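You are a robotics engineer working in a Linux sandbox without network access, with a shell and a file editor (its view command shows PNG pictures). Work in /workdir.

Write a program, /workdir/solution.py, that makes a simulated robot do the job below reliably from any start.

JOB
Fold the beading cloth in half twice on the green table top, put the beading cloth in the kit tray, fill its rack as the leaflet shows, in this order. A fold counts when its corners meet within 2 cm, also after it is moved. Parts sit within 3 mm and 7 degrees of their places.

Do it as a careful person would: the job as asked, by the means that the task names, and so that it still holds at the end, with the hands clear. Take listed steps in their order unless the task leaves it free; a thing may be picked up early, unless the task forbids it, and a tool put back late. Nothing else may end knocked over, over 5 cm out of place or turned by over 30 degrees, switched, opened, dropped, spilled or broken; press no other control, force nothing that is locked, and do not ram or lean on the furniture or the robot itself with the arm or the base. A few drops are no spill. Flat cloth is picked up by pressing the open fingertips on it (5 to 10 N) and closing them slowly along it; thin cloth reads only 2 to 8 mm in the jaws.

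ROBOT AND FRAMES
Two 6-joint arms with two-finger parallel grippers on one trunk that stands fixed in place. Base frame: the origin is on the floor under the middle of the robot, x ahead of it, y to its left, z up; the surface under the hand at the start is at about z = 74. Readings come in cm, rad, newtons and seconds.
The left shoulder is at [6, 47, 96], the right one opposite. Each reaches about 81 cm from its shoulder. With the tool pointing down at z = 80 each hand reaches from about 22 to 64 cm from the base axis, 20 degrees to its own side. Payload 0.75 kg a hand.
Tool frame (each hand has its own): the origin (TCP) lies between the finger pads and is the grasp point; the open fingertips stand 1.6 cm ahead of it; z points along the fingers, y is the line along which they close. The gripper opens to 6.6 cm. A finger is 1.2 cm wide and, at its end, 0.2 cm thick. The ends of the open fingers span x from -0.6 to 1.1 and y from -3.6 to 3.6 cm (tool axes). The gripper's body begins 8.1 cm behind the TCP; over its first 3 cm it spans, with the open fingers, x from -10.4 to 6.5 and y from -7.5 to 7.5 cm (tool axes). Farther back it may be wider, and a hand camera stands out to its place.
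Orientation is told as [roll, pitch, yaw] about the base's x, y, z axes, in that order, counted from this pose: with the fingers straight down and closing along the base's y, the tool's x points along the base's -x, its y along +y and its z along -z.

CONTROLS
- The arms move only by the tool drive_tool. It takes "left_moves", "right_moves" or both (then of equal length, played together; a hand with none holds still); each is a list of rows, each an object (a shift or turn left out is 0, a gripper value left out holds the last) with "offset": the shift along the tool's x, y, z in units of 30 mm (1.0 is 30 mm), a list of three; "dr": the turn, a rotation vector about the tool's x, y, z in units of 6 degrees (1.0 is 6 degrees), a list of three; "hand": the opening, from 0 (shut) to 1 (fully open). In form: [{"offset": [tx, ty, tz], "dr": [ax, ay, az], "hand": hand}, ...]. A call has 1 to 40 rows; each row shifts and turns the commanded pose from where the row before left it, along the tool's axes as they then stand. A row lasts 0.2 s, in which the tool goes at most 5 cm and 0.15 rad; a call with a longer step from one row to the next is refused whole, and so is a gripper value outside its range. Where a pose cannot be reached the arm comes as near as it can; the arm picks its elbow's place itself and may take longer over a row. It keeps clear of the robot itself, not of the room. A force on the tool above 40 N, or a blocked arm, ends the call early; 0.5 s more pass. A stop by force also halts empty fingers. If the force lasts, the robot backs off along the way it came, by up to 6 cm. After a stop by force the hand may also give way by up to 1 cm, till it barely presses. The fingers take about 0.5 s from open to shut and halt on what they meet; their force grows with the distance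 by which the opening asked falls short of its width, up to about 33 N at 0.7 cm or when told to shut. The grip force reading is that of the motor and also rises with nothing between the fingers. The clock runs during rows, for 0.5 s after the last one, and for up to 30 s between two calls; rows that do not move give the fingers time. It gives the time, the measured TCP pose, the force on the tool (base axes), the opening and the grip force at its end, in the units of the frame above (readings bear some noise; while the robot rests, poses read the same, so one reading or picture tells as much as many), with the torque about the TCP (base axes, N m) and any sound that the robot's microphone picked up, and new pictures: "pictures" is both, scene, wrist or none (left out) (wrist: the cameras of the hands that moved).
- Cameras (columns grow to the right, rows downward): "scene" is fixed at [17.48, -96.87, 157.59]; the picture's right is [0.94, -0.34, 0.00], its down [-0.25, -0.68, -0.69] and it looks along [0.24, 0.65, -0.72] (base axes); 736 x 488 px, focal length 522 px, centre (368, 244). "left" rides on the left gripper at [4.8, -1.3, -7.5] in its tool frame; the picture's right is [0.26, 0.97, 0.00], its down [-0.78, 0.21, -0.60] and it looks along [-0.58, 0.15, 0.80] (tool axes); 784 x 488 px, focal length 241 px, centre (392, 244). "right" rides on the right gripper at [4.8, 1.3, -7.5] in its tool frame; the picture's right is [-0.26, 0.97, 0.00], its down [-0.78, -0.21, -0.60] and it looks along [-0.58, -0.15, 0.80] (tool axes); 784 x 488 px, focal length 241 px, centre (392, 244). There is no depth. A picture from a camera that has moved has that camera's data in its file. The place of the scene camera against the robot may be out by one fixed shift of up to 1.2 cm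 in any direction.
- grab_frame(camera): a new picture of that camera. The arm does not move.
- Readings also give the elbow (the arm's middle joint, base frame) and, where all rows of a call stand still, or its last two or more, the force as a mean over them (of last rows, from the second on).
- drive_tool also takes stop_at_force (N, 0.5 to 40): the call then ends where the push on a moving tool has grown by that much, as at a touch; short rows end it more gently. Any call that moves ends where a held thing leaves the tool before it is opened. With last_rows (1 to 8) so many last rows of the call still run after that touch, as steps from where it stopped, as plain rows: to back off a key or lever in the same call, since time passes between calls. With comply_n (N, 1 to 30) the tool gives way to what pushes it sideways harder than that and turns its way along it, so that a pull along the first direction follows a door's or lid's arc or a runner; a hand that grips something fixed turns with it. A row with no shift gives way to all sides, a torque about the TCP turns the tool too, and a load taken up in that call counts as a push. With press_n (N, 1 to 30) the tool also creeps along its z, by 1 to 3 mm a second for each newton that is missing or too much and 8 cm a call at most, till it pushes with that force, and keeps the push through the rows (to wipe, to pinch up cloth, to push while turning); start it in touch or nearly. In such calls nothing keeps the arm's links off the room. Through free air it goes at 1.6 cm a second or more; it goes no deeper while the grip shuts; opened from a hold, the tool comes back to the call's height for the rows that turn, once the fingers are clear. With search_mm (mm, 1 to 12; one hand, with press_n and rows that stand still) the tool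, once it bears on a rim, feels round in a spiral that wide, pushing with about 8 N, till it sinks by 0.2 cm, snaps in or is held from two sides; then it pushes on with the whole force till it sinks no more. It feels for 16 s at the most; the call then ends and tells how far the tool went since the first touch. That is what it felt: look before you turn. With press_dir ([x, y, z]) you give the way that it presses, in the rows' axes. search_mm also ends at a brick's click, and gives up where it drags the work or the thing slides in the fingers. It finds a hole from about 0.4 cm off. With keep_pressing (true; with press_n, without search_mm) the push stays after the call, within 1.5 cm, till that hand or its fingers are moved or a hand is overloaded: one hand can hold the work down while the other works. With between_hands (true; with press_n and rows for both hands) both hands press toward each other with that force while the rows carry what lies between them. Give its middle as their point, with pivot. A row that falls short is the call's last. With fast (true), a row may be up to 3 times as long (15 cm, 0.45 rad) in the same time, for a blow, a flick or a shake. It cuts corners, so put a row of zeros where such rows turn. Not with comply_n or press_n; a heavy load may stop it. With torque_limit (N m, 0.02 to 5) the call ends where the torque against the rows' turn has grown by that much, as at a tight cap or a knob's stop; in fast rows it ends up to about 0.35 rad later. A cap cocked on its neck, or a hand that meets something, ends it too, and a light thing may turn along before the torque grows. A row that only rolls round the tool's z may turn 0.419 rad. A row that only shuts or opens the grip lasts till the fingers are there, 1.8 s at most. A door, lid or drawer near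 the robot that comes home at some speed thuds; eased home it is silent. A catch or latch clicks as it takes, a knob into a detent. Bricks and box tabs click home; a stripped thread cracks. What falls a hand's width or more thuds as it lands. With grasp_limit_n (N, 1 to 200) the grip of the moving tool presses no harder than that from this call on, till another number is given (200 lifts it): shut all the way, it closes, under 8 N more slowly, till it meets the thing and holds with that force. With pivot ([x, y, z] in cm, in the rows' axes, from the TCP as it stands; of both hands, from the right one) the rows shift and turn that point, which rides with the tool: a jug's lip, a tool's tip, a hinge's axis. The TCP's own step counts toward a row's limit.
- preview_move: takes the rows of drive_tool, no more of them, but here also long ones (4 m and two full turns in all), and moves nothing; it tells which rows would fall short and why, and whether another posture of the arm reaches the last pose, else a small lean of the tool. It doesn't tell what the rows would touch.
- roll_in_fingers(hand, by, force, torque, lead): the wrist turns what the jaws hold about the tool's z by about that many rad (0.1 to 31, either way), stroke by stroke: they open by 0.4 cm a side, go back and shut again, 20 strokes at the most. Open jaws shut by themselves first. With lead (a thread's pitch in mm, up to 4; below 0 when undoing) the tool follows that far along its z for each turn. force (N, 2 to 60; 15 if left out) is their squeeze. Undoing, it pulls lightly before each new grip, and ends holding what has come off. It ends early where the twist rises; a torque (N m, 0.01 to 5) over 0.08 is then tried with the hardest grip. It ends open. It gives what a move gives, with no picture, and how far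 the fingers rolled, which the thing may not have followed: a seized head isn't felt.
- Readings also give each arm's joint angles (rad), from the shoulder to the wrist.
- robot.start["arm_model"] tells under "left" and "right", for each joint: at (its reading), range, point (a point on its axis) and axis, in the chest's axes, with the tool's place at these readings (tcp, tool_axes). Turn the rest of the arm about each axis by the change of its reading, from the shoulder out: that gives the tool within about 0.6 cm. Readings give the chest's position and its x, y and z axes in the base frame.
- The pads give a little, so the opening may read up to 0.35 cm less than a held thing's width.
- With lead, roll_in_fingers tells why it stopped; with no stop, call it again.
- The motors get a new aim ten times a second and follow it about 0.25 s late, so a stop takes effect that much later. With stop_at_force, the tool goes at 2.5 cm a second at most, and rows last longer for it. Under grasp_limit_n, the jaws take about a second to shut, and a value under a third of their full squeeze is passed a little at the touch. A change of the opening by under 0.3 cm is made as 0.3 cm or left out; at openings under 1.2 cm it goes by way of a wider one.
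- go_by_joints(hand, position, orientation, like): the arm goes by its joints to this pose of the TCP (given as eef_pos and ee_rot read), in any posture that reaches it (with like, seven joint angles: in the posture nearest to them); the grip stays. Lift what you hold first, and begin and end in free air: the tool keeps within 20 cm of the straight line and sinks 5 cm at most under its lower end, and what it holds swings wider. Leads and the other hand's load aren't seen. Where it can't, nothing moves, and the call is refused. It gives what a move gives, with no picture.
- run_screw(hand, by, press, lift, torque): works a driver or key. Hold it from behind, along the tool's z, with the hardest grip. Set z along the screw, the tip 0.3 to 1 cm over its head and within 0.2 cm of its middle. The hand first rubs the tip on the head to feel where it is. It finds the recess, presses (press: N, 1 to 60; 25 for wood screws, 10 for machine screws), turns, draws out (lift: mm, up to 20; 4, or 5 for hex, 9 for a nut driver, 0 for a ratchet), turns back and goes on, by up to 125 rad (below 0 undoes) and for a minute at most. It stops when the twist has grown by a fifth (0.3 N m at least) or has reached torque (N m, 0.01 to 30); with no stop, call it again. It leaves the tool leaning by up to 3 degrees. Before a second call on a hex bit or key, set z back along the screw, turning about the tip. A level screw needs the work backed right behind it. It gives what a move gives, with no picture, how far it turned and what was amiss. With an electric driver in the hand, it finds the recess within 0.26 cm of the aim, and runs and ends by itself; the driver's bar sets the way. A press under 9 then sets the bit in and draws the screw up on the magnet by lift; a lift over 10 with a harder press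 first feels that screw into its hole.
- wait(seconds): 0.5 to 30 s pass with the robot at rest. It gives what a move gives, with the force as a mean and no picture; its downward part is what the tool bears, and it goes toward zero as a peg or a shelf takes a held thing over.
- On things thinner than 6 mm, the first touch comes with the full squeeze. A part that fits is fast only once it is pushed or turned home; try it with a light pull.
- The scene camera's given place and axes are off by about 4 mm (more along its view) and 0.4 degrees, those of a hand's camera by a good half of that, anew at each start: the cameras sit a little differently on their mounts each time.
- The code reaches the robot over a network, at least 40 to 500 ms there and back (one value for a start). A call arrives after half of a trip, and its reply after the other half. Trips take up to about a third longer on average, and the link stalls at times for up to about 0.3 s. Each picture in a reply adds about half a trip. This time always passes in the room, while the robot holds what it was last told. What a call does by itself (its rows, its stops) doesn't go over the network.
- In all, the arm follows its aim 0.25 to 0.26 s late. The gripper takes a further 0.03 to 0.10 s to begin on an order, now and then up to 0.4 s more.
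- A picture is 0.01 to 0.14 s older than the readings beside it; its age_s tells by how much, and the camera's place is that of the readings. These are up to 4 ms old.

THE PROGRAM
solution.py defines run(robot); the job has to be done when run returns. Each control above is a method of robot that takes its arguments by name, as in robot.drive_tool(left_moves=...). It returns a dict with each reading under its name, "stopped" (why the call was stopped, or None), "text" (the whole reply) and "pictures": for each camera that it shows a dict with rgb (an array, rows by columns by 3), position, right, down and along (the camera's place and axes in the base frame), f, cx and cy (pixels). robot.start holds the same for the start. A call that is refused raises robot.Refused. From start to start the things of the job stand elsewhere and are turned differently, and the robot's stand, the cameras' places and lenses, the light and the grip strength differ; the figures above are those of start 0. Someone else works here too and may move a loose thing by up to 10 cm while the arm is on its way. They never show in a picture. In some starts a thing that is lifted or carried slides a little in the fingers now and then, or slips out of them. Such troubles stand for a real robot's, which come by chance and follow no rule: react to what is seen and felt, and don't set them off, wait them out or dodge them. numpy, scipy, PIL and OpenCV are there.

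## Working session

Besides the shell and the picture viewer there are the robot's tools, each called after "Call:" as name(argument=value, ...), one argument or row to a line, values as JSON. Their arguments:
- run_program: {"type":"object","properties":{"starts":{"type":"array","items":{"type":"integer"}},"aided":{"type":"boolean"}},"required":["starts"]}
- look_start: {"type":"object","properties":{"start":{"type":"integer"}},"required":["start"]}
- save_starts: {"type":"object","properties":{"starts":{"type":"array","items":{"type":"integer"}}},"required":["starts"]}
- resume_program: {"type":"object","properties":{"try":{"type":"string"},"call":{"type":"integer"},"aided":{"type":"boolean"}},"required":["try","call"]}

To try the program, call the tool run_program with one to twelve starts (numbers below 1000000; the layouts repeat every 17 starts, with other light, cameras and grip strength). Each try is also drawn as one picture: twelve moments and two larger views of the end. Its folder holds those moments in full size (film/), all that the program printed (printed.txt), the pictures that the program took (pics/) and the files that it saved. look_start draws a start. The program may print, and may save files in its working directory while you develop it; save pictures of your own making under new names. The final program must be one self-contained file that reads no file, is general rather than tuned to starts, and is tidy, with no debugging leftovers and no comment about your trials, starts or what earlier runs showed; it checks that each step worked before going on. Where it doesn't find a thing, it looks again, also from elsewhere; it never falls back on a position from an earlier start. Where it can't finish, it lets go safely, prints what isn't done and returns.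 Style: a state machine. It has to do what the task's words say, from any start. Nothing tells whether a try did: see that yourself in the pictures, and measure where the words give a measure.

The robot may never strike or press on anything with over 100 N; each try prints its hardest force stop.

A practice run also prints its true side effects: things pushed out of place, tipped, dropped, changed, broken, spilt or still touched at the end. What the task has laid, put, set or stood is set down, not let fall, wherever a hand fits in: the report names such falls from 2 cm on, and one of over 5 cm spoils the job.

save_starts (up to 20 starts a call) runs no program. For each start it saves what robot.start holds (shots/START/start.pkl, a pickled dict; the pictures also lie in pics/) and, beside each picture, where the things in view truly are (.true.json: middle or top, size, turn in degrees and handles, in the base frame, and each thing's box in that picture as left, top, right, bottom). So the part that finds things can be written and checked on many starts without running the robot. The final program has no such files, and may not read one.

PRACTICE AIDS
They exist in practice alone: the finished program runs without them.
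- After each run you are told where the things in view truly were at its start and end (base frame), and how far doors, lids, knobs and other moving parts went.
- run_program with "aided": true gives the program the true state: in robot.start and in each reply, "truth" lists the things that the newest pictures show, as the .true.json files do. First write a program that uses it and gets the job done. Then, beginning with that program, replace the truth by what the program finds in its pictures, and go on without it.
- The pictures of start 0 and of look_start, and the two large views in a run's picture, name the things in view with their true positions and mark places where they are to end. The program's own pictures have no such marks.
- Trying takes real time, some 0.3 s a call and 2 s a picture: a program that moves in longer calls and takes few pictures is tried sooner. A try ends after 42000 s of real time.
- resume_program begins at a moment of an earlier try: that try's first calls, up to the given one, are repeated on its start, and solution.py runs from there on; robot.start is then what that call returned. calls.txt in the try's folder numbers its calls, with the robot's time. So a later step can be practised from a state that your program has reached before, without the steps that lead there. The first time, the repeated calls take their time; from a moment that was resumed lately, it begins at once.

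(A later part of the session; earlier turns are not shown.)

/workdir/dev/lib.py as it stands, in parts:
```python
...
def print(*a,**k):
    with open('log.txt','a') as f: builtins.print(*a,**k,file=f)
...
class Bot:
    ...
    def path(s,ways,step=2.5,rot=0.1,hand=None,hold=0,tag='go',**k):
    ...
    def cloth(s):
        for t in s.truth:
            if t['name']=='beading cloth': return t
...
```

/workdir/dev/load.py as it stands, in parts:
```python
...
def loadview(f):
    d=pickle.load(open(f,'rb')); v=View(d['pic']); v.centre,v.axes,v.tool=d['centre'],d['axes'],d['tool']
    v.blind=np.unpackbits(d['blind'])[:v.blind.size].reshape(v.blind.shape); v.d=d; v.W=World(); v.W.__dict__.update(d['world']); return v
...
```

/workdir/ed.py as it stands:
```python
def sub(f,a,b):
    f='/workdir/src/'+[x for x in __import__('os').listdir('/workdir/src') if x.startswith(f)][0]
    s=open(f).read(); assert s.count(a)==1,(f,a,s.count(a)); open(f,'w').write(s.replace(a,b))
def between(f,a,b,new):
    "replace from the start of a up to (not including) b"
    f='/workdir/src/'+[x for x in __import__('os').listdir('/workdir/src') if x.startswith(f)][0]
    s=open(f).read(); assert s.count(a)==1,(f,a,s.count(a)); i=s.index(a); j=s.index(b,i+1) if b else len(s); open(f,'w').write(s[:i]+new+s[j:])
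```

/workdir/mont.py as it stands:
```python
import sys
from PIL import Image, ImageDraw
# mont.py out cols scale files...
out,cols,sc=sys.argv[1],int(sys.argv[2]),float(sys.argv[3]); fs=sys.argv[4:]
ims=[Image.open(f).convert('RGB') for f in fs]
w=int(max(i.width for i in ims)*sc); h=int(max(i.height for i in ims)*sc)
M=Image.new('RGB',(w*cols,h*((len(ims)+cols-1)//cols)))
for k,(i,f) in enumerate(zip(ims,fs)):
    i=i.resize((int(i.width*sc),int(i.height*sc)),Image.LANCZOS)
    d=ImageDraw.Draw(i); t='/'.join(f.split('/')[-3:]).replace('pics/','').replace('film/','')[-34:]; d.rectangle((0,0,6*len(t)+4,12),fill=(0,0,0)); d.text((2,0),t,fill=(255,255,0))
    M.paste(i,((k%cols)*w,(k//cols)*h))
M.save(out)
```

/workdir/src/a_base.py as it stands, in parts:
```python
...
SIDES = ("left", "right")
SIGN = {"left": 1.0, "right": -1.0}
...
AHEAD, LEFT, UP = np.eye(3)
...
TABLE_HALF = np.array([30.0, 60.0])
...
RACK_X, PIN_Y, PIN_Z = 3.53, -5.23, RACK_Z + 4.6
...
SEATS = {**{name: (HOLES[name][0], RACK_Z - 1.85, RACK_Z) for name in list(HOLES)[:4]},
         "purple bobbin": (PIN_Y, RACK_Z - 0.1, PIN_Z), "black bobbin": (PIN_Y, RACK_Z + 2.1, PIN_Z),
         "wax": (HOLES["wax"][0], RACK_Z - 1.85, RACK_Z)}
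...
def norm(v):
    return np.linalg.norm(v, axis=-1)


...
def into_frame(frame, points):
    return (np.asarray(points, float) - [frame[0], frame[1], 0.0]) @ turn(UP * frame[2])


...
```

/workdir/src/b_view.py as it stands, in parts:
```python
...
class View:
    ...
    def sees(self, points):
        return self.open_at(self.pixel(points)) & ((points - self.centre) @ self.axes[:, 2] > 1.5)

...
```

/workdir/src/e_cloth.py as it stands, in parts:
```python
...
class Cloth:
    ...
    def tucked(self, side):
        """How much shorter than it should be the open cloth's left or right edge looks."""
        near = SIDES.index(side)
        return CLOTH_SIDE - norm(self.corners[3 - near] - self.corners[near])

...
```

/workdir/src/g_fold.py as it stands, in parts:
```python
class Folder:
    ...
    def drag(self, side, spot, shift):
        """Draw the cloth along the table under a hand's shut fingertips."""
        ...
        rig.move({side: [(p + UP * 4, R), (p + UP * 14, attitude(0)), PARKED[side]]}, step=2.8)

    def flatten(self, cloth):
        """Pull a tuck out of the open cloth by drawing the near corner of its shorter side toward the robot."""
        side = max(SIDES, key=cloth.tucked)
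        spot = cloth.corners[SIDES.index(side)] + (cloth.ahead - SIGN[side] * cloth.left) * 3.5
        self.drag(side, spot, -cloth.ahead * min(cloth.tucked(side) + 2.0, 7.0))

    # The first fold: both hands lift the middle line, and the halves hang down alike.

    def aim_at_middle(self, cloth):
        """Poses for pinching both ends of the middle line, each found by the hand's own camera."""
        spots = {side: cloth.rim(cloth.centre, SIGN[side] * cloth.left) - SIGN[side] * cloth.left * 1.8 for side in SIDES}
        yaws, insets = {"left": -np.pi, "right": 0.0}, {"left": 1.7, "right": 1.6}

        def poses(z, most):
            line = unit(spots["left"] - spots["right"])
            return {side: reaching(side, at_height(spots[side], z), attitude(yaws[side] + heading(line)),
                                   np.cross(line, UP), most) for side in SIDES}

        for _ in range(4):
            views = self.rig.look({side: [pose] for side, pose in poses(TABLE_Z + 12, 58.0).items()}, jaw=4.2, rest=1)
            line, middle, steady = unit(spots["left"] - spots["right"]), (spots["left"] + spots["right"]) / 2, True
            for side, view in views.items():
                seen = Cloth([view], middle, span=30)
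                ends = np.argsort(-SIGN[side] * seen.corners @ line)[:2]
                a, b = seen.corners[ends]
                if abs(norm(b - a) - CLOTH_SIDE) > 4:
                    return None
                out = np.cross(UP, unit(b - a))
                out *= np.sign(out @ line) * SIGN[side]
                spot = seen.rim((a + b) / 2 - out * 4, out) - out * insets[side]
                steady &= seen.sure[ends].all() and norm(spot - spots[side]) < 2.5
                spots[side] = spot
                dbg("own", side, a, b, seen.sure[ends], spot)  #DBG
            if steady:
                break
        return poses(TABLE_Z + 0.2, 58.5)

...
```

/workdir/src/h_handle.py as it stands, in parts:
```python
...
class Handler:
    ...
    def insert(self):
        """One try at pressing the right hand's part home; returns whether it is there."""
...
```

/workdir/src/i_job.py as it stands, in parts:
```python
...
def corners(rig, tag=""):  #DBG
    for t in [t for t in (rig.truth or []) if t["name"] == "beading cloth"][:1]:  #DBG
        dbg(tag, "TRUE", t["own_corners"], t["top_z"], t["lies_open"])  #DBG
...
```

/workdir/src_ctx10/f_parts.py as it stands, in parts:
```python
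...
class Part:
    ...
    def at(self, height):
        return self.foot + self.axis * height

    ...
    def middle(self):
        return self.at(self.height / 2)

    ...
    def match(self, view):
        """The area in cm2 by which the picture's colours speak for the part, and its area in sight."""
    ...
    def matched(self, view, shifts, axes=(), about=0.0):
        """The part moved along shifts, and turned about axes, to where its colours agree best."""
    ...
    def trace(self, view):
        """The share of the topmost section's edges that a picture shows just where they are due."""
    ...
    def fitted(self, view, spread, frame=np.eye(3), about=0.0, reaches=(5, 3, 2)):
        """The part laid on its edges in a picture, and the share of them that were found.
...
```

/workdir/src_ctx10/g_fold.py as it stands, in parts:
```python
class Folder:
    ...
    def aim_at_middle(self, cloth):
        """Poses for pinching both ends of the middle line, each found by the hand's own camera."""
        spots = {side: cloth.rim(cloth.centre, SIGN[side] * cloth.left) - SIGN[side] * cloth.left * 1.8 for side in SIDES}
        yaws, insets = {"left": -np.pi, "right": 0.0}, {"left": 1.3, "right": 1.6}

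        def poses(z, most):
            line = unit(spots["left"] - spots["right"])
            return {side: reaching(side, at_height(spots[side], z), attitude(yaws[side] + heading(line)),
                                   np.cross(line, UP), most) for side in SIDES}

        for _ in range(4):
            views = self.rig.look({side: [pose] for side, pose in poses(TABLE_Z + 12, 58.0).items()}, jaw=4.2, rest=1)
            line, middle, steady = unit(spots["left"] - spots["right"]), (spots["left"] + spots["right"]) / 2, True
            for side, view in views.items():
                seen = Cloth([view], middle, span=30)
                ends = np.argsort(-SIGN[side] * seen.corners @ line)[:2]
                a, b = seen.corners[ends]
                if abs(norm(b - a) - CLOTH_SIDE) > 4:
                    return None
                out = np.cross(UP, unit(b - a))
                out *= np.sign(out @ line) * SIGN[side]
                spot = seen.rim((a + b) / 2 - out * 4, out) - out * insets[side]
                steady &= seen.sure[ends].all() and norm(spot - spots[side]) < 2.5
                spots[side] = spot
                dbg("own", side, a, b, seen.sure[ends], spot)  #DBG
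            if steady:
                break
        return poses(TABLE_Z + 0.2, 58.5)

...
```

Call:
run_program(
  starts=[4006,5009,5026,5043,5060,103],
  aided=true,
)

```text
start 4006: the program ran to its end; ended at 22 s after 8 calls; force stops 0; side effects: beading cloth is still touched; picture: runs/041_start4006/film.png
truly, at the start (base frame, cm): beading cloth middle [49.6, 0.0, 74.1], its own corners [[32.2, 16.0, 74.1], [33.8, -16.3, 74.1], [66.1, -15.3, 74.1], [64.5, 16.9, 74.1]], 100% lying open; green table top top [59.5, -2.0, 74.0], turned -90.0 degrees; kit tray top [55.0, -35.5, 74.5], turned -90.0 degrees; sample tube middle [58.2, 32.4, 77.2], turned -90.0 degrees; sample tube middle [47.4, 26.0, 77.2], turned 60.0 degrees; sample tube middle [41.1, 42.5, 77.2], turned -151.0 degrees; needle case middle [42.4, 28.0, 77.2], turned -74.0 degrees; thread bobbin middle [36.5, 36.3, 75.1], turned 29.0 degrees; thread bobbin middle [63.4, 44.1, 75.1], turned 97.0 degrees; beeswax cake middle [38.1, 26.0, 75.7], turned -96.0 degrees
truly, at the end (base frame, cm): beading cloth middle [49.7, 0.2, 74.1], its own corners [[34.5, 16.3, 74.1], [36.1, -16.0, 74.1], [64.5, -15.2, 74.1], [62.4, 17.1, 74.1]], 91% lying open; kit tray top [55.0, -35.5, 74.5], turned -90.0 degrees; sample tube middle [58.2, 32.4, 77.2], turned -90.0 degrees; sample tube middle [47.4, 26.0, 77.2], turned 60.0 degrees; needle case middle [42.4, 28.0, 77.2], turned -74.0 degrees; thread bobbin middle [63.4, 44.1, 75.1], turned 97.0 degrees; beeswax cake middle [38.1, 26.0, 75.7], turned -96.0 degrees; kit tray middle [51.0, -35.5, 77.5], turned -90.0 degrees; leaflet middle [79.9, -37.0, 87.3], turned -90.0 degrees
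Stopping: bad pinch.

start 5009: the program ran to its end; ended at 40 s after 14 calls; force stops 0; side effects: none; picture: runs/041_start5009/film.png
truly, at the start (base frame, cm): beading cloth middle [49.6, 0.0, 74.1], its own corners [[32.2, 16.0, 74.1], [33.8, -16.3, 74.1], [66.1, -15.3, 74.1], [64.5, 16.9, 74.1]], 100% lying open; green table top top [59.5, -2.0, 74.0], turned -90.0 degrees; kit tray top [55.0, -35.5, 74.5], turned -90.0 degrees; sample tube middle [58.2, 32.4, 77.2], turned -90.0 degrees; sample tube middle [47.4, 26.0, 77.2], turned 60.0 degrees; sample tube middle [41.1, 42.5, 77.2], turned -151.0 degrees; needle case middle [42.4, 28.0, 77.2], turned -74.0 degrees; thread bobbin middle [36.5, 36.3, 75.1], turned 29.0 degrees; thread bobbin middle [63.4, 44.1, 75.1], turned 97.0 degrees; beeswax cake middle [38.1, 26.0, 75.7], turned -96.0 degrees
truly, at the end (base frame, cm): beading cloth middle [40.8, -3.9, 74.2], its own corners [[33.0, 12.9, 74.2], [33.5, -19.4, 74.3], [33.7, -20.3, 74.1], [33.5, 12.0, 74.1]], 53% lying open; green table top top [59.5, -2.0, 74.0], turned -90.0 degrees; kit tray top [55.0, -35.5, 74.5], turned -90.0 degrees; sample tube middle [58.2, 32.4, 77.2], turned -90.0 degrees; sample tube middle [47.4, 26.0, 77.2], turned 60.0 degrees; sample tube middle [41.1, 42.5, 77.2], turned -151.0 degrees; needle case middle [42.4, 28.0, 77.2], turned -74.0 degrees; thread bobbin middle [36.5, 36.3, 75.1], turned 29.0 degrees; thread bobbin middle [63.4, 44.1, 75.1], turned 97.0 degrees; beeswax cake middle [38.1, 26.0, 75.7], turned -96.0 degrees; kit tray middle [51.0, -35.5, 77.5], turned -90.0 degrees

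start 5026: the program ran to its end; ended at 20 s after 8 calls; force stops 0; side effects: beading cloth is still touched; picture: runs/041_start5026/film.png
truly, at the start (base frame, cm): beading cloth middle [49.6, 0.0, 74.1], its own corners [[32.2, 16.0, 74.1], [33.8, -16.3, 74.1], [66.1, -15.3, 74.1], [64.5, 16.9, 74.1]], 100% lying open; green table top top [59.5, -2.0, 74.0], turned -90.0 degrees; kit tray top [55.0, -35.5, 74.5], turned -90.0 degrees; sample tube middle [58.2, 32.4, 77.2], turned -90.0 degrees; sample tube middle [47.4, 26.0, 77.2], turned 60.0 degrees; sample tube middle [41.1, 42.5, 77.2], turned -151.0 degrees; needle case middle [42.4, 28.0, 77.2], turned -74.0 degrees; thread bobbin middle [36.5, 36.3, 75.1], turned 29.0 degrees; thread bobbin middle [63.4, 44.1, 75.1], turned 97.0 degrees; beeswax cake middle [38.1, 26.0, 75.7], turned -96.0 degrees; kit tray middle [51.0, -35.5, 77.5], turned -90.0 degrees
truly, at the end (base frame, cm): beading cloth middle [50.1, 0.3, 74.2], its own corners [[36.5, 17.2, 74.1], [35.8, -15.2, 74.1], [64.2, -15.5, 74.1], [62.9, 16.8, 74.1]], 89% lying open; green table top top [59.5, -2.0, 74.0], turned -90.0 degrees; kit tray top [55.0, -35.5, 74.5], turned -90.0 degrees; sample tube middle [58.2, 32.4, 77.2], turned -90.0 degrees; sample tube middle [47.4, 26.0, 77.2], turned 60.0 degrees; sample tube middle [41.1, 42.5, 77.2], turned -151.0 degrees; needle case middle [42.4, 28.0, 77.2], turned -74.0 degrees; thread bobbin middle [36.5, 36.3, 75.1], turned 29.0 degrees; thread bobbin middle [63.4, 44.1, 75.1], turned 97.0 degrees; beeswax cake middle [38.1, 26.0, 75.7], turned -96.0 degrees; kit tray middle [51.0, -35.5, 77.5], turned -90.0 degrees; leaflet middle [79.9, -37.0, 87.3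], turned -90.0 degrees
Stopping: bad pinch.

start 5043: the program ran to its end; ended at 39 s after 14 calls; force stops 0; side effects: none; picture: runs/041_start5043/film.png
truly, at the start (base frame, cm): beading cloth middle [49.6, 0.0, 74.1], its own corners [[32.2, 16.0, 74.1], [33.8, -16.3, 74.1], [66.1, -15.3, 74.1], [64.5, 16.9, 74.1]], 100% lying open; green table top top [59.5, -2.0, 74.0], turned -90.0 degrees; kit tray top [55.0, -35.5, 74.5], turned -90.0 degrees; sample tube middle [58.2, 32.4, 77.2], turned -90.0 degrees; sample tube middle [47.4, 26.0, 77.2], turned 60.0 degrees; sample tube middle [41.1, 42.5, 77.2], turned -151.0 degrees; needle case middle [42.4, 28.0, 77.2], turned -74.0 degrees; thread bobbin middle [36.5, 36.3, 75.1], turned 29.0 degrees; thread bobbin middle [63.4, 44.1, 75.1], turned 97.0 degrees; beeswax cake middle [38.1, 26.0, 75.7], turned -96.0 degrees; kit tray middle [51.0, -35.5, 77.5], turned -90.0 degrees
truly, at the end (base frame, cm): beading cloth middle [41.3, -3.8, 74.2], its own corners [[33.6, 13.1, 74.2], [33.8, -19.2, 74.3], [34.1, -20.2, 74.1], [34.1, 12.1, 74.1]], 53% lying open; green table top top [59.5, -2.0, 74.0], turned -90.0 degrees; kit tray top [55.0, -35.5, 74.5], turned -90.0 degrees; sample tube middle [58.2, 32.4, 77.2], turned -90.0 degrees; sample tube middle [47.4, 26.0, 77.2], turned 60.0 degrees; sample tube middle [41.1, 42.5, 77.2], turned -151.0 degrees; needle case middle [42.4, 28.0, 77.2], turned -74.0 degrees; thread bobbin middle [36.5, 36.3, 75.1], turned 29.0 degrees; thread bobbin middle [63.4, 44.1, 75.1], turned 97.0 degrees; beeswax cake middle [38.1, 26.0, 75.7], turned -96.0 degrees; kit tray middle [51.0, -35.5, 77.5], turned -90.0 degrees

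start 5060: the program ran to its end; ended at 46 s after 14 calls; force stops 0; side effects: none; picture: runs/041_start5060/film.png
truly, at the start (base frame, cm): beading cloth middle [49.6, 0.0, 74.1], its own corners [[32.2, 16.0, 74.1], [33.8, -16.3, 74.1], [66.1, -15.3, 74.1], [64.5, 16.9, 74.1]], 100% lying open; green table top top [59.5, -2.0, 74.0], turned -90.0 degrees; kit tray top [55.0, -35.5, 74.5], turned -90.0 degrees; sample tube middle [58.2, 32.4, 77.2], turned -90.0 degrees; sample tube middle [47.4, 26.0, 77.2], turned 60.0 degrees; sample tube middle [41.1, 42.5, 77.2], turned -151.0 degrees; needle case middle [42.4, 28.0, 77.2], turned -74.0 degrees; thread bobbin middle [36.5, 36.3, 75.1], turned 29.0 degrees; thread bobbin middle [63.4, 44.1, 75.1], turned 97.0 degrees; beeswax cake middle [38.1, 26.0, 75.7], turned -96.0 degrees; kit tray middle [51.0, -35.5, 77.5], turned -90.0 degrees
truly, at the end (base frame, cm): beading cloth middle [41.0, -3.9, 74.2], its own corners [[33.3, 13.0, 74.2], [33.5, -19.4, 74.2], [33.7, -20.1, 74.1], [33.8, 12.2, 74.1]], 53% lying open; green table top top [59.5, -2.0, 74.0], turned -90.0 degrees; kit tray top [55.0, -35.5, 74.5], turned -90.0 degrees; sample tube middle [58.2, 32.4, 77.2], turned -90.0 degrees; sample tube middle [47.4, 26.0, 77.2], turned 60.0 degrees; sample tube middle [41.1, 42.5, 77.2], turned -151.0 degrees; needle case middle [42.4, 28.0, 77.2], turned -74.0 degrees; thread bobbin middle [36.5, 36.3, 75.1], turned 29.0 degrees; thread bobbin middle [63.4, 44.1, 75.1], turned 97.0 degrees; beeswax cake middle [38.1, 26.0, 75.7], turned -96.0 degrees; kit tray middle [51.0, -35.5, 77.5], turned -90.0 degrees

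start 103: the program ran to its end; ended at 37 s after 13 calls; force stops 0; side effects: none; picture: runs/041_start103/film.png
truly, at the start (base frame, cm): beading cloth middle [43.1, -0.8, 74.1], its own corners [[25.3, 14.8, 74.1], [27.6, -17.5, 74.1], [59.9, -15.7, 74.1], [57.5, 16.5, 74.1]], 100% lying open; green table top top [54.5, -2.0, 74.0], turned -90.0 degrees; kit tray top [50.0, -35.5, 74.5], turned -90.0 degrees; sample tube middle [45.4, 28.0, 77.2], turned -21.0 degrees; sample tube middle [46.6, 37.7, 77.2], turned -137.0 degrees; sample tube middle [60.1, 34.9, 77.2], turned 57.0 degrees; needle case middle [29.8, 27.4, 77.2], turned -75.0 degrees; thread bobbin middle [39.8, 34.6, 75.1], turned -140.0 degrees; thread bobbin middle [30.2, 40.5, 75.1], turned 169.0 degrees; beeswax cake middle [35.4, 22.7, 75.7], turned -44.0 degrees; kit tray middle [46.0, -35.5, 77.5], turned -90.0 degrees
truly, at the end (base frame, cm): beading cloth middle [36.5, -4.2, 74.2], its own corners [[28.9, 12.8, 74.3], [28.8, -19.6, 74.2], [29.0, -20.3, 74.1], [29.3, 12.0, 74.1]], 53% lying open; green table top top [54.5, -2.0, 74.0], turned -90.0 degrees; kit tray top [50.0, -35.5, 74.5], turned -90.0 degrees; sample tube middle [45.4, 28.0, 77.2], turned -21.0 degrees; sample tube middle [46.6, 37.7, 77.2], turned -137.0 degrees; sample tube middle [60.1, 34.9, 77.2], turned 57.0 degrees; needle case middle [29.8, 27.4, 77.2], turned -75.0 degrees; thread bobbin middle [39.8, 34.6, 75.1], turned -140.0 degrees; thread bobbin middle [30.2, 40.5, 75.1], turned 169.0 degrees; beeswax cake middle [35.4, 22.7, 75.7], turned -44.0 degrees; kit tray middle [46.0, -35.5, 77.5], turned -90.0 degrees
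```

```bash
cd /workdir; for s in 4006 5026 5009; do echo $s; grep -E "^(own|PRESSED|PINCH|EVEN|  \[[5-9]\])" runs/041_start$s/log.txt | sed -e 's/  */ /g' -e 's/, 74\.[0-9]//g' -e 's/TRUE//' -e 's/[][,]//g' -e 's/ press_n.*//' | cut -c1-130 | head -11; done; grep -E "^(CLOTH|EVEN)" runs/041_start103/log.txt | cut -c1-80; python3 - <<'E'
import glob,os
F=[]
for s in (4006,5026,5009):
    import re
    G=sorted(glob.glob(f'runs/041_start{s}/pics/*_left.png')); F+=G[4:6]
os.system('python3 mont.py v/a.png 2 0.75 '+' '.join(F))
E
```

```text
4006
own left 32.18 16.07 74.1  64.48 15.75 74.1   True True 48.31 13.64 74.1 
own right  65.64 -15.27 74.1   33.33 -15.73 74.1   True True  49.47 -14.58 74.1 
 5 t14.1 w16 n5 l 48.31 13.67 76.8  -0.19 F2.4 T0.13 o4.2 g0.0 r  49.55 -14.47 76.75 -0.40 F2.1 T-0.05 o4.2 g0.1 
 6 t15.8 w21 n5 l 48.34 13.63 75.77 0.11 F8.2 T0.18 o4.2 g0.2 r  49.62 -14.44 75.81 -0.68 F7.1 T-0.15 o4.21 g0.4
 7 t17.8 w32 n6 l 48.37 13.6 75.75 0.22 F11.3 T0.24 o4.21 g0.1 r  49.68 -14.39 75.79 -0.74 F11.5 T-0.27 o4.22 g0.5
PRESSED  32.3 16.0 33.9 -16.3 66.1 -15.3 64.5 16.9 74.3 1.0
 8 t21.3 w52 n13 l 48.44 13.51 75.77 0.16 F9.4 T-0.05 o0.36 g9.0 r  49.81 -14.26 75.78 -0.88 F8.8 T-0.03 o0.28 g5.5
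EVEN left 28.1 1.3
PINCH 8 False
PINCH  34.5 16.3 36.1 -16.0 64.5 -15.2 62.4 17.1 75.6 0.91
5026
own left 32.43 16.35 74.1  64.8 16.3 74.1  True True 48.61 14.02 74.1 
own right  33.54 -15.98 74.1   65.87 -15.45 74.1   True True  49.69 -14.8 74.1 
 5 t13.2 w17 n5 l 48.47 13.98 76.56 -0.01 F2.5 T-0.02 o4.19 g0.1 r  49.65 -14.69 76.67 0.09 F2.7 T-0.03 o4.19 g0.0 
 6 t14.8 w22 n5 l 48.56 13.91 75.7  0.17 F7.4 T0.13 o4.19 g0.1 r  49.68 -14.67 75.69 -0.13 F8.2 T-0.15 o4.21 g0.4
 7 t16.6 w32 n6 l 48.59 13.89 75.7  0.28 F10.4 T0.19 o4.19 g0.4 r  49.7 -14.66 75.68 -0.13 F10.1 T-0.21 o4.21 g0.1
PRESSED  32.4 16.0 33.9 -16.3 66.1 -15.3 64.5 16.9 74.3 1.0
 8 t19.9 w53 n13 l 48.7 13.69 75.74 0.58 F8.5 T-0.08 o0.25 g11.3 r  49.75 -14.56 75.71 -0.27 F8.7 T0.07 o0.23 g33.7
EVEN left 26.7 3.3
PINCH 8 False
PINCH  36.5 17.2 35.8 -15.2 64.2 -15.5 62.9 16.8 75.6 0.89
5009
own left 64.49 16.12 74.1  32.13 15.63 74.1   True True 48.34 13.7 74.1 
own right  33.43 -15.89 74.1   65.74 -15.22 74.1   True True  49.57 -14.68 74.1 
 5 t13.8 w16 n5 l 48.4 13.82 76.7  -0.22 F1.3 T0.14 o4.2 g0.1 r  49.72 -14.5 76.88 -0.23 F2.1 T0.02 o4.2 g0.0 
 6 t15.6 w17 n5 r  49.31 -14.87 76.32 0.13 F0.8 T0.09 o4.2 g0.1 
 7 t17.2 w23 n5 l 48.48 13.74 75.78 0.08 F5.7 T0.20 o4.2 g0.1 r  49.5 -14.73 75.81 -0.35 F7.9 T-0.15 o4.2 g0.5
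 8 t19.1 w34 n6 l 48.56 13.68 75.77 0.30 F10.3 T0.15 o4.2 g0.0 r  49.52 -14.72 75.8  -0.35 F10.4 T-0.24 o4.22 g0.5
PRESSED  32.4 16.0 33.9 -16.3 66.1 -15.3 64.5 16.9 74.3 1.0
 9 t22.6 w55 n13 l 48.61 13.6 75.79 0.30 F8.6 T-0.05 o0.28 g6.9 r  49.65 -14.53 75.78 -0.73 F8.3 T-0.09 o0.28 g7.7
EVEN left 28.5 0.3
EVEN right 28.5 -0.3
PINCH 9 True
EVEN left 27.8 0.4
EVEN right 28.3 -0.1
CLOTH 1 [16.78 32.8 ] 16.3 16.5 487 [36.59 -4.25 74.3 ] [37.1 -4.5 74. ] [1 1 1 
```

View /workdir/v/a.png

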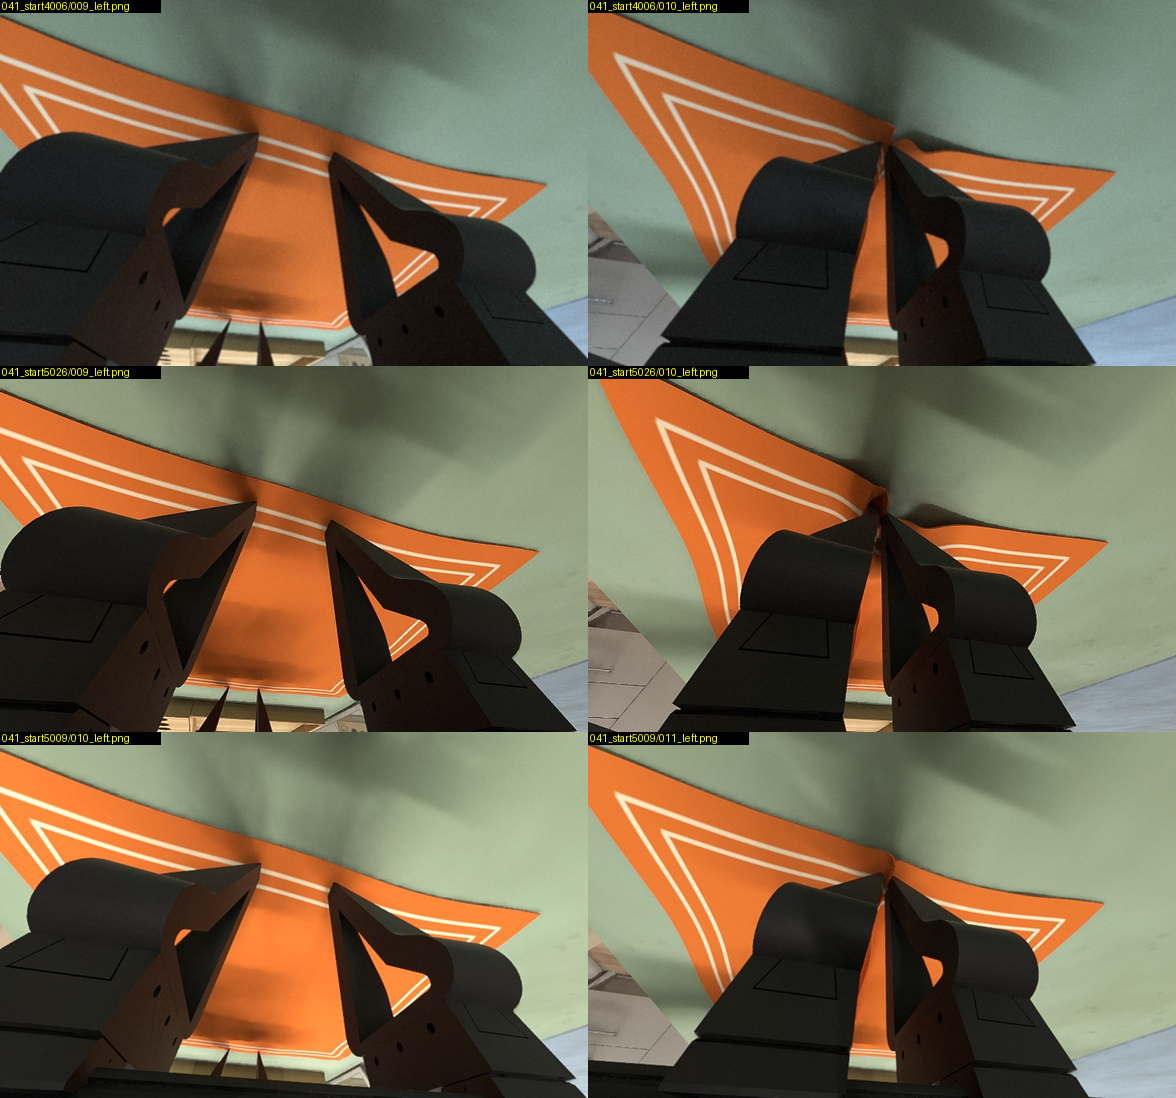

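```bash
cd /workdir; python3 - <<'E'
from ed import *
sub('g','{"left": 1.7, "right": 1.6}','{"left": 1.3, "right": 1.6}')
between('g','    def flatten(self, cloth):','    # The first fold: both hands','''    def flatten(self, cloth):
        """Pull a tuck out of the open cloth by a corner of its shorter side: the near one, if the table leaves room."""
        side = max(SIDES, key=cloth.tucked)
        near, inward = SIDES.index(side), -SIGN[side] * cloth.left
        spot, pull = cloth.corners[near] + (cloth.ahead + inward) * 3.5, min(cloth.tucked(side) + 2.0, 7.0)
        room = into_frame(self.world.table, spot)[0] + TABLE_HALF[0] - 1.0
        if room > 3.5:
            self.drag(side, spot, -cloth.ahead * min(pull, room))
        else:
            self.drag(side, cloth.corners[3 - near] - cloth.ahead * 7.0 + inward * 3.5, cloth.ahead * pull)

''')
E
cat src/f_parts.py
```

```text
# -------------------------------------------------------------------- parts

class Part:
    """A round part: a stack of cylinders (from, to, radius, look) along an axis from its foot."""

    def __init__(self, name, foot, axis=UP):
        self.name, self.foot, self.axis = name, np.array(foot, float), unit(axis)
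        self.height, self.sections = SHAPES[name]
        self.radius = max(section[2] for section in self.sections)
        self.range, self.score = np.inf, 0.0  # from how far it was seen, and how well

    def at(self, height):
        return self.foot + self.axis * height

    @property
    def middle(self):
        return self.at(self.height / 2)

    @property
    def upright(self):
        return self.axis[2] > 0.9

    def moved(self, shift, rotation=np.eye(3), about=0.0):
        """The part shifted, and turned about the point at this height of its axis."""
        axis = rotation @ self.axis
        return Part(self.name, self.at(about) + shift - axis * about, axis)

    def into(self, p, R):
        return Part(self.name, R.T @ (self.foot - p), R.T @ self.axis)

    def out_of(self, p, R):
        return Part(self.name, p + R @ self.foot, R @ self.axis)

    def depth_of(self, points):
        """How deep points lie in the part; below zero they are outside."""
        z = (points - self.foot) @ self.axis
        r = norm(points - self.foot - z[..., None] * self.axis)
        return np.max([np.minimum(radius - r, np.minimum(z - low, high - z)) for low, high, radius, _ in self.sections], axis=0)

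    def outlines(self, view, margin=0.0):
        """Each section's look and its outline in the picture, the farthest first."""
        ring = circle(np.zeros(3), 1.0, self.axis, 20)[0]
        for low, high, radius, look in sorted(self.sections, key=lambda s: -norm(self.at((s[0] + s[1]) / 2) - view.centre)):
            rims = np.vstack([self.at(z) + ring * (radius + margin) for z in (low - margin, high + margin)])
            yield look, cv2.convexHull(view.pixel(rims).clip(-2000, 2000).astype(np.float32))[:, 0]

    def cover(self, view, margin):
        """Mask the part in a picture."""
        if (self.middle - view.centre) @ view.axes[:, 2] > self.height / 2 + 1:
            for _, outline in self.outlines(view, margin):
                cv2.fillConvexPoly(view.blind, np.round(outline).astype(np.int32), 1)

    def match(self, view):
        """The area in cm2 by which the picture's colours speak for the part, and its area in sight."""
        outlines = list(self.outlines(view))
        corners = np.vstack([outline for _, outline in outlines])
        low = np.floor(corners.min(axis=0)).astype(int)
        size = np.ceil(corners.max(axis=0)).astype(int) - low + 1
        if size.max() > 400:
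            return 0.0, 0.0
        labels = np.zeros(size[::-1], np.uint8)
        for k, (_, outline) in enumerate(outlines):
            cv2.fillConvexPoly(labels, np.round((outline - low) * 16).astype(np.int32), k + 1, shift=4)
        votes = count = 0.0
        for k, (look, _) in enumerate(outlines):
            uv = np.argwhere(labels == k + 1)[:, ::-1] + low
            u, v = uv[view.open_at(uv)].T
            votes, count = votes + view.looks[look][v, u].sum(), count + len(u)
        cell = ((self.middle - view.centre) @ view.axes[:, 2] / view.lens[0]) ** 2
        return votes * cell, count * cell

    def matched(self, view, shifts, axes=(), about=0.0):
        """The part moved along shifts, and turned about axes, to where its colours agree best."""
        part, best = self, self.match(view)[0]
        for size in (0.8, 0.4, 0.2, 0.1):
            steps = [(s * size * np.asarray(d), np.eye(3)) for d in shifts for s in (1, -1)]
            steps += [(np.zeros(3), turn(s * size * 0.3 * np.asarray(a))) for a in axes for s in (1, -1)]
            for _ in range(4):
                rated = [(other.match(view)[0], other) for other in (part.moved(*step, about) for step in steps)]
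                score, other = max(rated, key=lambda pair: pair[0])
                if score <= best:
                    break
                part, best = other, score
        return part

    def spill(self, view, look):
        """The share of the part's close surroundings that has this look too."""
        outline = cv2.convexHull(np.vstack([outline for _, outline in self.outlines(view, 0.8)]))[:, 0]
        uv = np.linspace(outline, np.roll(outline, 1, axis=0), 4, endpoint=False).reshape(-1, 2)
        weight = np.tile(norm(outline - np.roll(outline, 1, axis=0)), 4) * view.open_at(uv)
        return float((sample(view.looks[look], uv) > 0) @ weight / (weight.sum() + 1.0))

    def grain(self, view):
        """How mottled the topmost section shows: a cap is smooth, beads are not."""
        low, high, radius, _ = self.sections[-1]
        aside = unit(np.cross(self.axis, view.centre - self.foot)) * radius
        arc = np.array([turn(self.axis * angle) @ aside for angle in np.linspace(-2.2, -0.94, 9)])
        points = self.at(np.linspace(low + 0.25, high - 0.2, 5)[:, None, None]) + arc
        return float(np.median(sample(view.light, view.pixel(points)).std(axis=0)))

    def edges(self, eye):
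        """Points and tangents of the edges that show from a camera's place."""
        level = (eye - self.foot) @ self.axis
        aside = eye - self.at(level)
        found = []
        for low, high, radius, _ in self.sections:
            for z, faces_eye in ((low, level < low), (high, level > high)):
                points, tangents = circle(self.at(z), radius, self.axis, 40)
                front = (points - self.at(z)) @ aside > radius ** 2
                found.append((points[front != faces_eye], tangents[front != faces_eye]))
            if norm(aside) > 1.2 * radius:
                for angle in np.array([1, -1]) * np.arccos(radius / norm(aside)):
                    rim = turn(self.axis * angle) @ unit(aside) * radius
                    found.append(segment(self.at(low) + rim, self.at(high) + rim, int(2.5 * (high - low)) + 1))
        points, tangents = (np.vstack(column) for column in zip(*found))
        rays = points[:, None] + unit(eye - points)[:, None] * np.arange(0.1, 7, 0.15)[:, None]
        shown = self.depth_of(rays).max(axis=1) < 0.02
        return points[shown], tangents[shown]

    def trace(self, view):
        """The share of the topmost section's edges that a picture shows just where they are due."""
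        points, tangents = self.edges(view.centre)
        top = ((points - self.foot) @ self.axis > self.sections[-1][0] - 0.01) & view.sees(points)
        if top.sum() < 3:
            return 0.0
        offset, strength = scan(view.rgb, *view.edge_normals(points[top], tangents[top]), 3)
        return float(((abs(offset) < 1.2) & (strength > 0.04 * view.level)).mean())

    def slid(self, view, about):
        """Where a held part's edges show best after it has slid and turned between the pads."""
        shifts = np.stack(np.meshgrid(np.arange(-0.6, 0.61, 0.06), 0.0, np.arange(-0.8, 1.6, 0.1)), axis=-1).reshape(-1, 3)
        rated = []
        for angle in np.radians(np.arange(-22, 22.1, 1.0)):
            part = self.moved(np.zeros(3), turn(LEFT * angle), about)
            points, tangents = part.edges(view.centre)
            normal, uv = view.edge_normals(points, tangents)[1], view.pixel(points + shifts[:, None])
            step = norm(sample(view.rgb, uv + 1.3 * normal) - sample(view.rgb, uv - 1.3 * normal)) / view.level
            seen = view.open_at(uv)
            score = (np.minimum(step, 0.16) * seen).sum(axis=1) / (seen.sum(axis=1) + 15)
            rated.append((score.max() - 0.02 * abs(angle), part.moved(shifts[score.argmax()])))
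        return max(rated, key=lambda pair: pair[0])[1]

    def fitted(self, view, spread, frame=np.eye(3), about=0.0, reaches=(5, 3, 2)):
        """The part laid on its edges in a picture, and the share of them that were found.

        spread tells how far it may shift along, and turn about, the axes of frame.
        """
        x, share = np.zeros(6), 0.0
        precision = np.diag(np.array(spread, float) ** -2.0)
        pivot = self.at(about)

        def part(e):
            return self.moved(frame @ e[:3], turn(frame @ e[3:]), about)

        def misfit(e):
            return ((view.pixel(pivot + frame @ e[:3] + arms @ turn(frame @ e[3:]).T) - found) * normal).sum(axis=1)

        for reach in reaches:
            points, tangents = part(x).edges(view.centre)
            seen = view.sees(points)
            if seen.sum() < 8:
                return self, 0.0
            uv, normal = view.edge_normals(points[seen], tangents[seen])
            offset, strength = scan(view.rgb, uv, normal, reach)
            hit = strength > 0.04 * view.level
            arms = ((points[seen] - pivot - frame @ x[:3]) @ turn(frame @ x[3:]))[hit]
            found, normal = (uv + normal * offset[:, None])[hit], normal[hit]
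            if hit.sum() < 8:
                return self, 0.0
            x, _ = robust_fit(misfit, x, np.zeros(6), precision, max(reach / 3, 0.8), rounds=3)
            share = (abs(misfit(x)) < 1.2).sum() / seen.sum()
            view.fit = (0, 0, 0, found[abs(misfit(x)) < 1.2], found[abs(misfit(x)) >= 1.2])  #DBG
            view.pairs = (found, normal, points[seen][hit])  #DBG
        return part(x), share


def patches(name, view, world):
    """(section, pixel) for each patch on the table that looks like one of a part's opaque sections."""
    sections = [section for section in SHAPES[name][1] if not section[3].endswith("beads")]
    by_top = cv2.dilate((view.looks[sections[-1][3]] > 0).astype(np.uint8), np.ones((15, 15), np.uint8))
    for section in sections:
        mask = by_top * (view.looks[section[3]] > 0) * (view.blind == 0)
        _, _, stats, centres = cv2.connectedComponentsWithStats(cv2.morphologyEx(mask, cv2.MORPH_OPEN, np.ones((3, 3), np.uint8)))
        for pixels, uv in zip(stats[1:, cv2.CC_STAT_AREA], centres[1:]):
            spot = view.on_plane(uv, TABLE_Z + 2.0)
            area = pixels * ((spot - view.centre) @ view.axes[:, 2] / view.lens[0]) ** 2
            if 0.4 < area < 60 and norm(spot - view.centre) < 55 and world.on_table(spot, -6.0):
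                yield section, uv


def rest_poses(name, section, view, world, uv):
    """How a part may stand, and how it may lie, if this section of it shows at a pixel."""
    model = Part(name, np.zeros(3))
    low, high = section[:2]
    floor = float(world.floor(view.on_plane(uv, TABLE_Z + model.height / 2)))
    standing = Part(name, at_height(view.on_plane(uv, floor + 0.3 * low + 0.7 * high), floor))
    spot = view.on_plane(uv, floor + model.radius)
    lying = [Part(name, spot - toward(a) * (low + high) / 2, toward(a)) for a in np.radians(np.arange(0, 360, 20))]
    return [standing] + sorted(lying, key=lambda part: -part.match(view)[0])[:2]


def settled_on_edges(part, view):
    """A resting part fitted to a picture, and the share of its edges that were found."""
    spread = (0.4, 0.4, 0.07, 0.002, 0.002, 0.002 if part.upright else 0.1)
    return part.fitted(view, spread, about=part.height / 2)


def is_at(part, view):
    """Whether a picture shows a resting part where it is thought to be."""
    seen, share = settled_on_edges(part.matched(view, (AHEAD, LEFT)), view)
    dbg("     is_at", seen.middle - part.middle, "%.2f %.1f/%.1f" % (share, *seen.match(view)))  #DBG
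    return share > 0.2 and seen.match(view)[0] > 0 and norm(seen.middle - part.middle) < 1.0


def in_the_jaws(part, view):
    """A held part fitted to a picture in the tool frame; it may have slid or turned between the pads."""
    pads = float((PAD - part.foot) @ part.axis)
    fits = [guess.fitted(view, (0.1, 0.03, 0.1, 0.006, 0.015, 0.006), about=pads, reaches=(3, 2))
            for guess in (part, part.slid(view, pads))]
    best, share = fits[int(fits[1][1] > fits[0][1] + 0.03)]
    if share < 0.4:
        return part
    best.score = best.trace(view)
    dbg("     held", best.foot, np.degrees(best.axis[:2]), "%.2f %.2f" % (fits[0][1], fits[1][1]))  #DBG
    return best


def find_parts(view, world, names):
    """The loose parts of these names that a picture shows, each with a score up to 2."""
    candidates = []
    for name in names:
        for section, uv in patches(name, view, world):
            for guess in rest_poses(name, section, view, world, uv):
                part = guess.matched(view, (AHEAD, LEFT), () if guess.upright else (UP,), guess.height / 2)
                ways = [part]
                if name.endswith("tube") and not part.upright:
                    ways.append(Part(name, part.at(part.height), -part.axis))
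                part, share = min((settled_on_edges(way, view) for way in ways), key=lambda fit: fit[0].grain(view))
                votes, in_sight = part.match(view)
                part.range = float(norm(part.middle - view.centre))
                part.score = share + votes / max(in_sight, 1.0) - 2 * part.spill(view, section[3])
                if not part.upright:  # from afar a standing part looks much the same
                    part.score -= 0.2 + 0.03 * max(part.range - 22, 0.0)
                part.why = "%.2f %.1f/%.1f %.2f" % (share, votes, in_sight, part.spill(view, section[3]))  #DBG
                whole = view.sees(part.edges(view.centre)[0]).mean() > 0.6
                if whole and part.score > 0.7 and world.on_table(part.middle, 0.8):
                    candidates.append(part)
    view.candidates = candidates  #DBG
    found = {}
    for part in sorted(candidates, key=lambda part: -part.score):
        rays = view.centre + np.linspace(0.5, 1.5, 80)[:, None] * (part.middle - view.centre)
        if part.name not in found and all(other.depth_of(rays).max() < 0 for other in found.values()):
            found[part.name] = part
    return found
```

```bash
cd /workdir; cat > t47.py <<'E'
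import sys,glob,re,pickle; sys.path.insert(0,'dev'); from load import *
from multiprocessing import Pool
def one(f):
    v=loadview(f); out=[]
    if v.d['held'] or not v.W.tray_found: return out
    q=into_frame(v.W.tray,v.tool[0])
    if abs(q[0]-RACK_X)>4 or abs(q[1])>12 or q[2]>93: return out
    for name in SEATS:
        seat=v.W.seat(name)
        if not v.sees(seat.middle[None])[0] and not v.sees(seat.at(seat.height)[None])[0]: continue
        if name=='black bobbin' and 0: continue
        r=[]
        for guess in (seat,seat.matched(v,(AHEAD,LEFT))):
            part,share=guess.fitted(v,(0.2,0.2,0.2,0.03,0.03,0.002)); votes,ins=part.match(v)
            r.append((share,votes/max(ins,.01),ins,norm(part.middle-seat.middle),part.trace(v)))
        out.append((f,name,name in v.W.filled,abs(q[1]-SEATS[name][0])<1.5 and q[2]<89,q[2]>89,r))
    return out
if __name__=='__main__':
    R=sum(Pool(4).map(one,[f for r in sys.argv[1:] for f in sorted(glob.glob(f'runs/{r}_start*/v*_right.pkl'))]),[])
    pickle.dump(R,open('/tmp/R.pkl','wb'))
E
OMP_NUM_THREADS=1 python3 t47.py 037; cat > t48.py <<'E'
import pickle,numpy as np
R=pickle.load(open('/tmp/R.pkl','rb'))
ok=lambda t:t[0]>.25 and t[1]>-.3 and t[3]<.8
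for name in dict.fromkeys(r[1] for r in R):
    P=[r for r in R if r[1]==name and r[2] and (r[3] or r[4])]; N=[r for r in R if r[1]==name and not r[2]]
    best=lambda r:max(r[5],key=lambda t:(ok(t),t[0]+t[1]))
    f=lambda L,k:'%.2f..%.2f'%(min(best(r)[k] for r in L),max(best(r)[k] for r in L)) if L else '-'
    FP=[r for r in N if ok(best(r))]
    print(name,'pos',len(P),'miss',sum(not ok(best(r)) for r in P),'share',f(P,0),'votes',f(P,1),'trace',f(P,4),'| neg',len(N),'FP',len(FP),'share',f(FP,0),'votes',f(FP,1),'trace',f(FP,4))
E
python3 t48.py
```

```text
red tube pos 16 miss 0 share 0.64..0.83 votes 0.72..0.88 trace 0.87..0.98 | neg 0 FP 0 share - votes - trace -
green tube pos 16 miss 0 share 0.58..0.79 votes 0.26..0.44 trace 0.72..0.96 | neg 8 FP 0 share - votes - trace -
blue tube pos 16 miss 0 share 0.70..0.87 votes 0.31..0.50 trace 0.80..0.96 | neg 13 FP 0 share - votes - trace -
needle case pos 16 miss 0 share 0.62..0.85 votes 0.77..0.98 trace 0.67..0.88 | neg 15 FP 11 share 0.26..0.52 votes -0.06..0.39 trace 0.30..0.49
purple bobbin pos 24 miss 0 share 0.44..0.91 votes -0.25..0.45 trace 0.35..0.94 | neg 16 FP 0 share - votes - trace -
black bobbin pos 16 miss 0 share 0.75..0.90 votes 0.05..0.68 trace 0.81..1.00 | neg 21 FP 7 share 0.30..0.43 votes -0.11..-0.05 trace 0.23..0.48
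wax pos 16 miss 0 share 0.39..0.79 votes -0.07..0.98 trace 0.46..0.86 | neg 21 FP 0 share - votes - trace -
```

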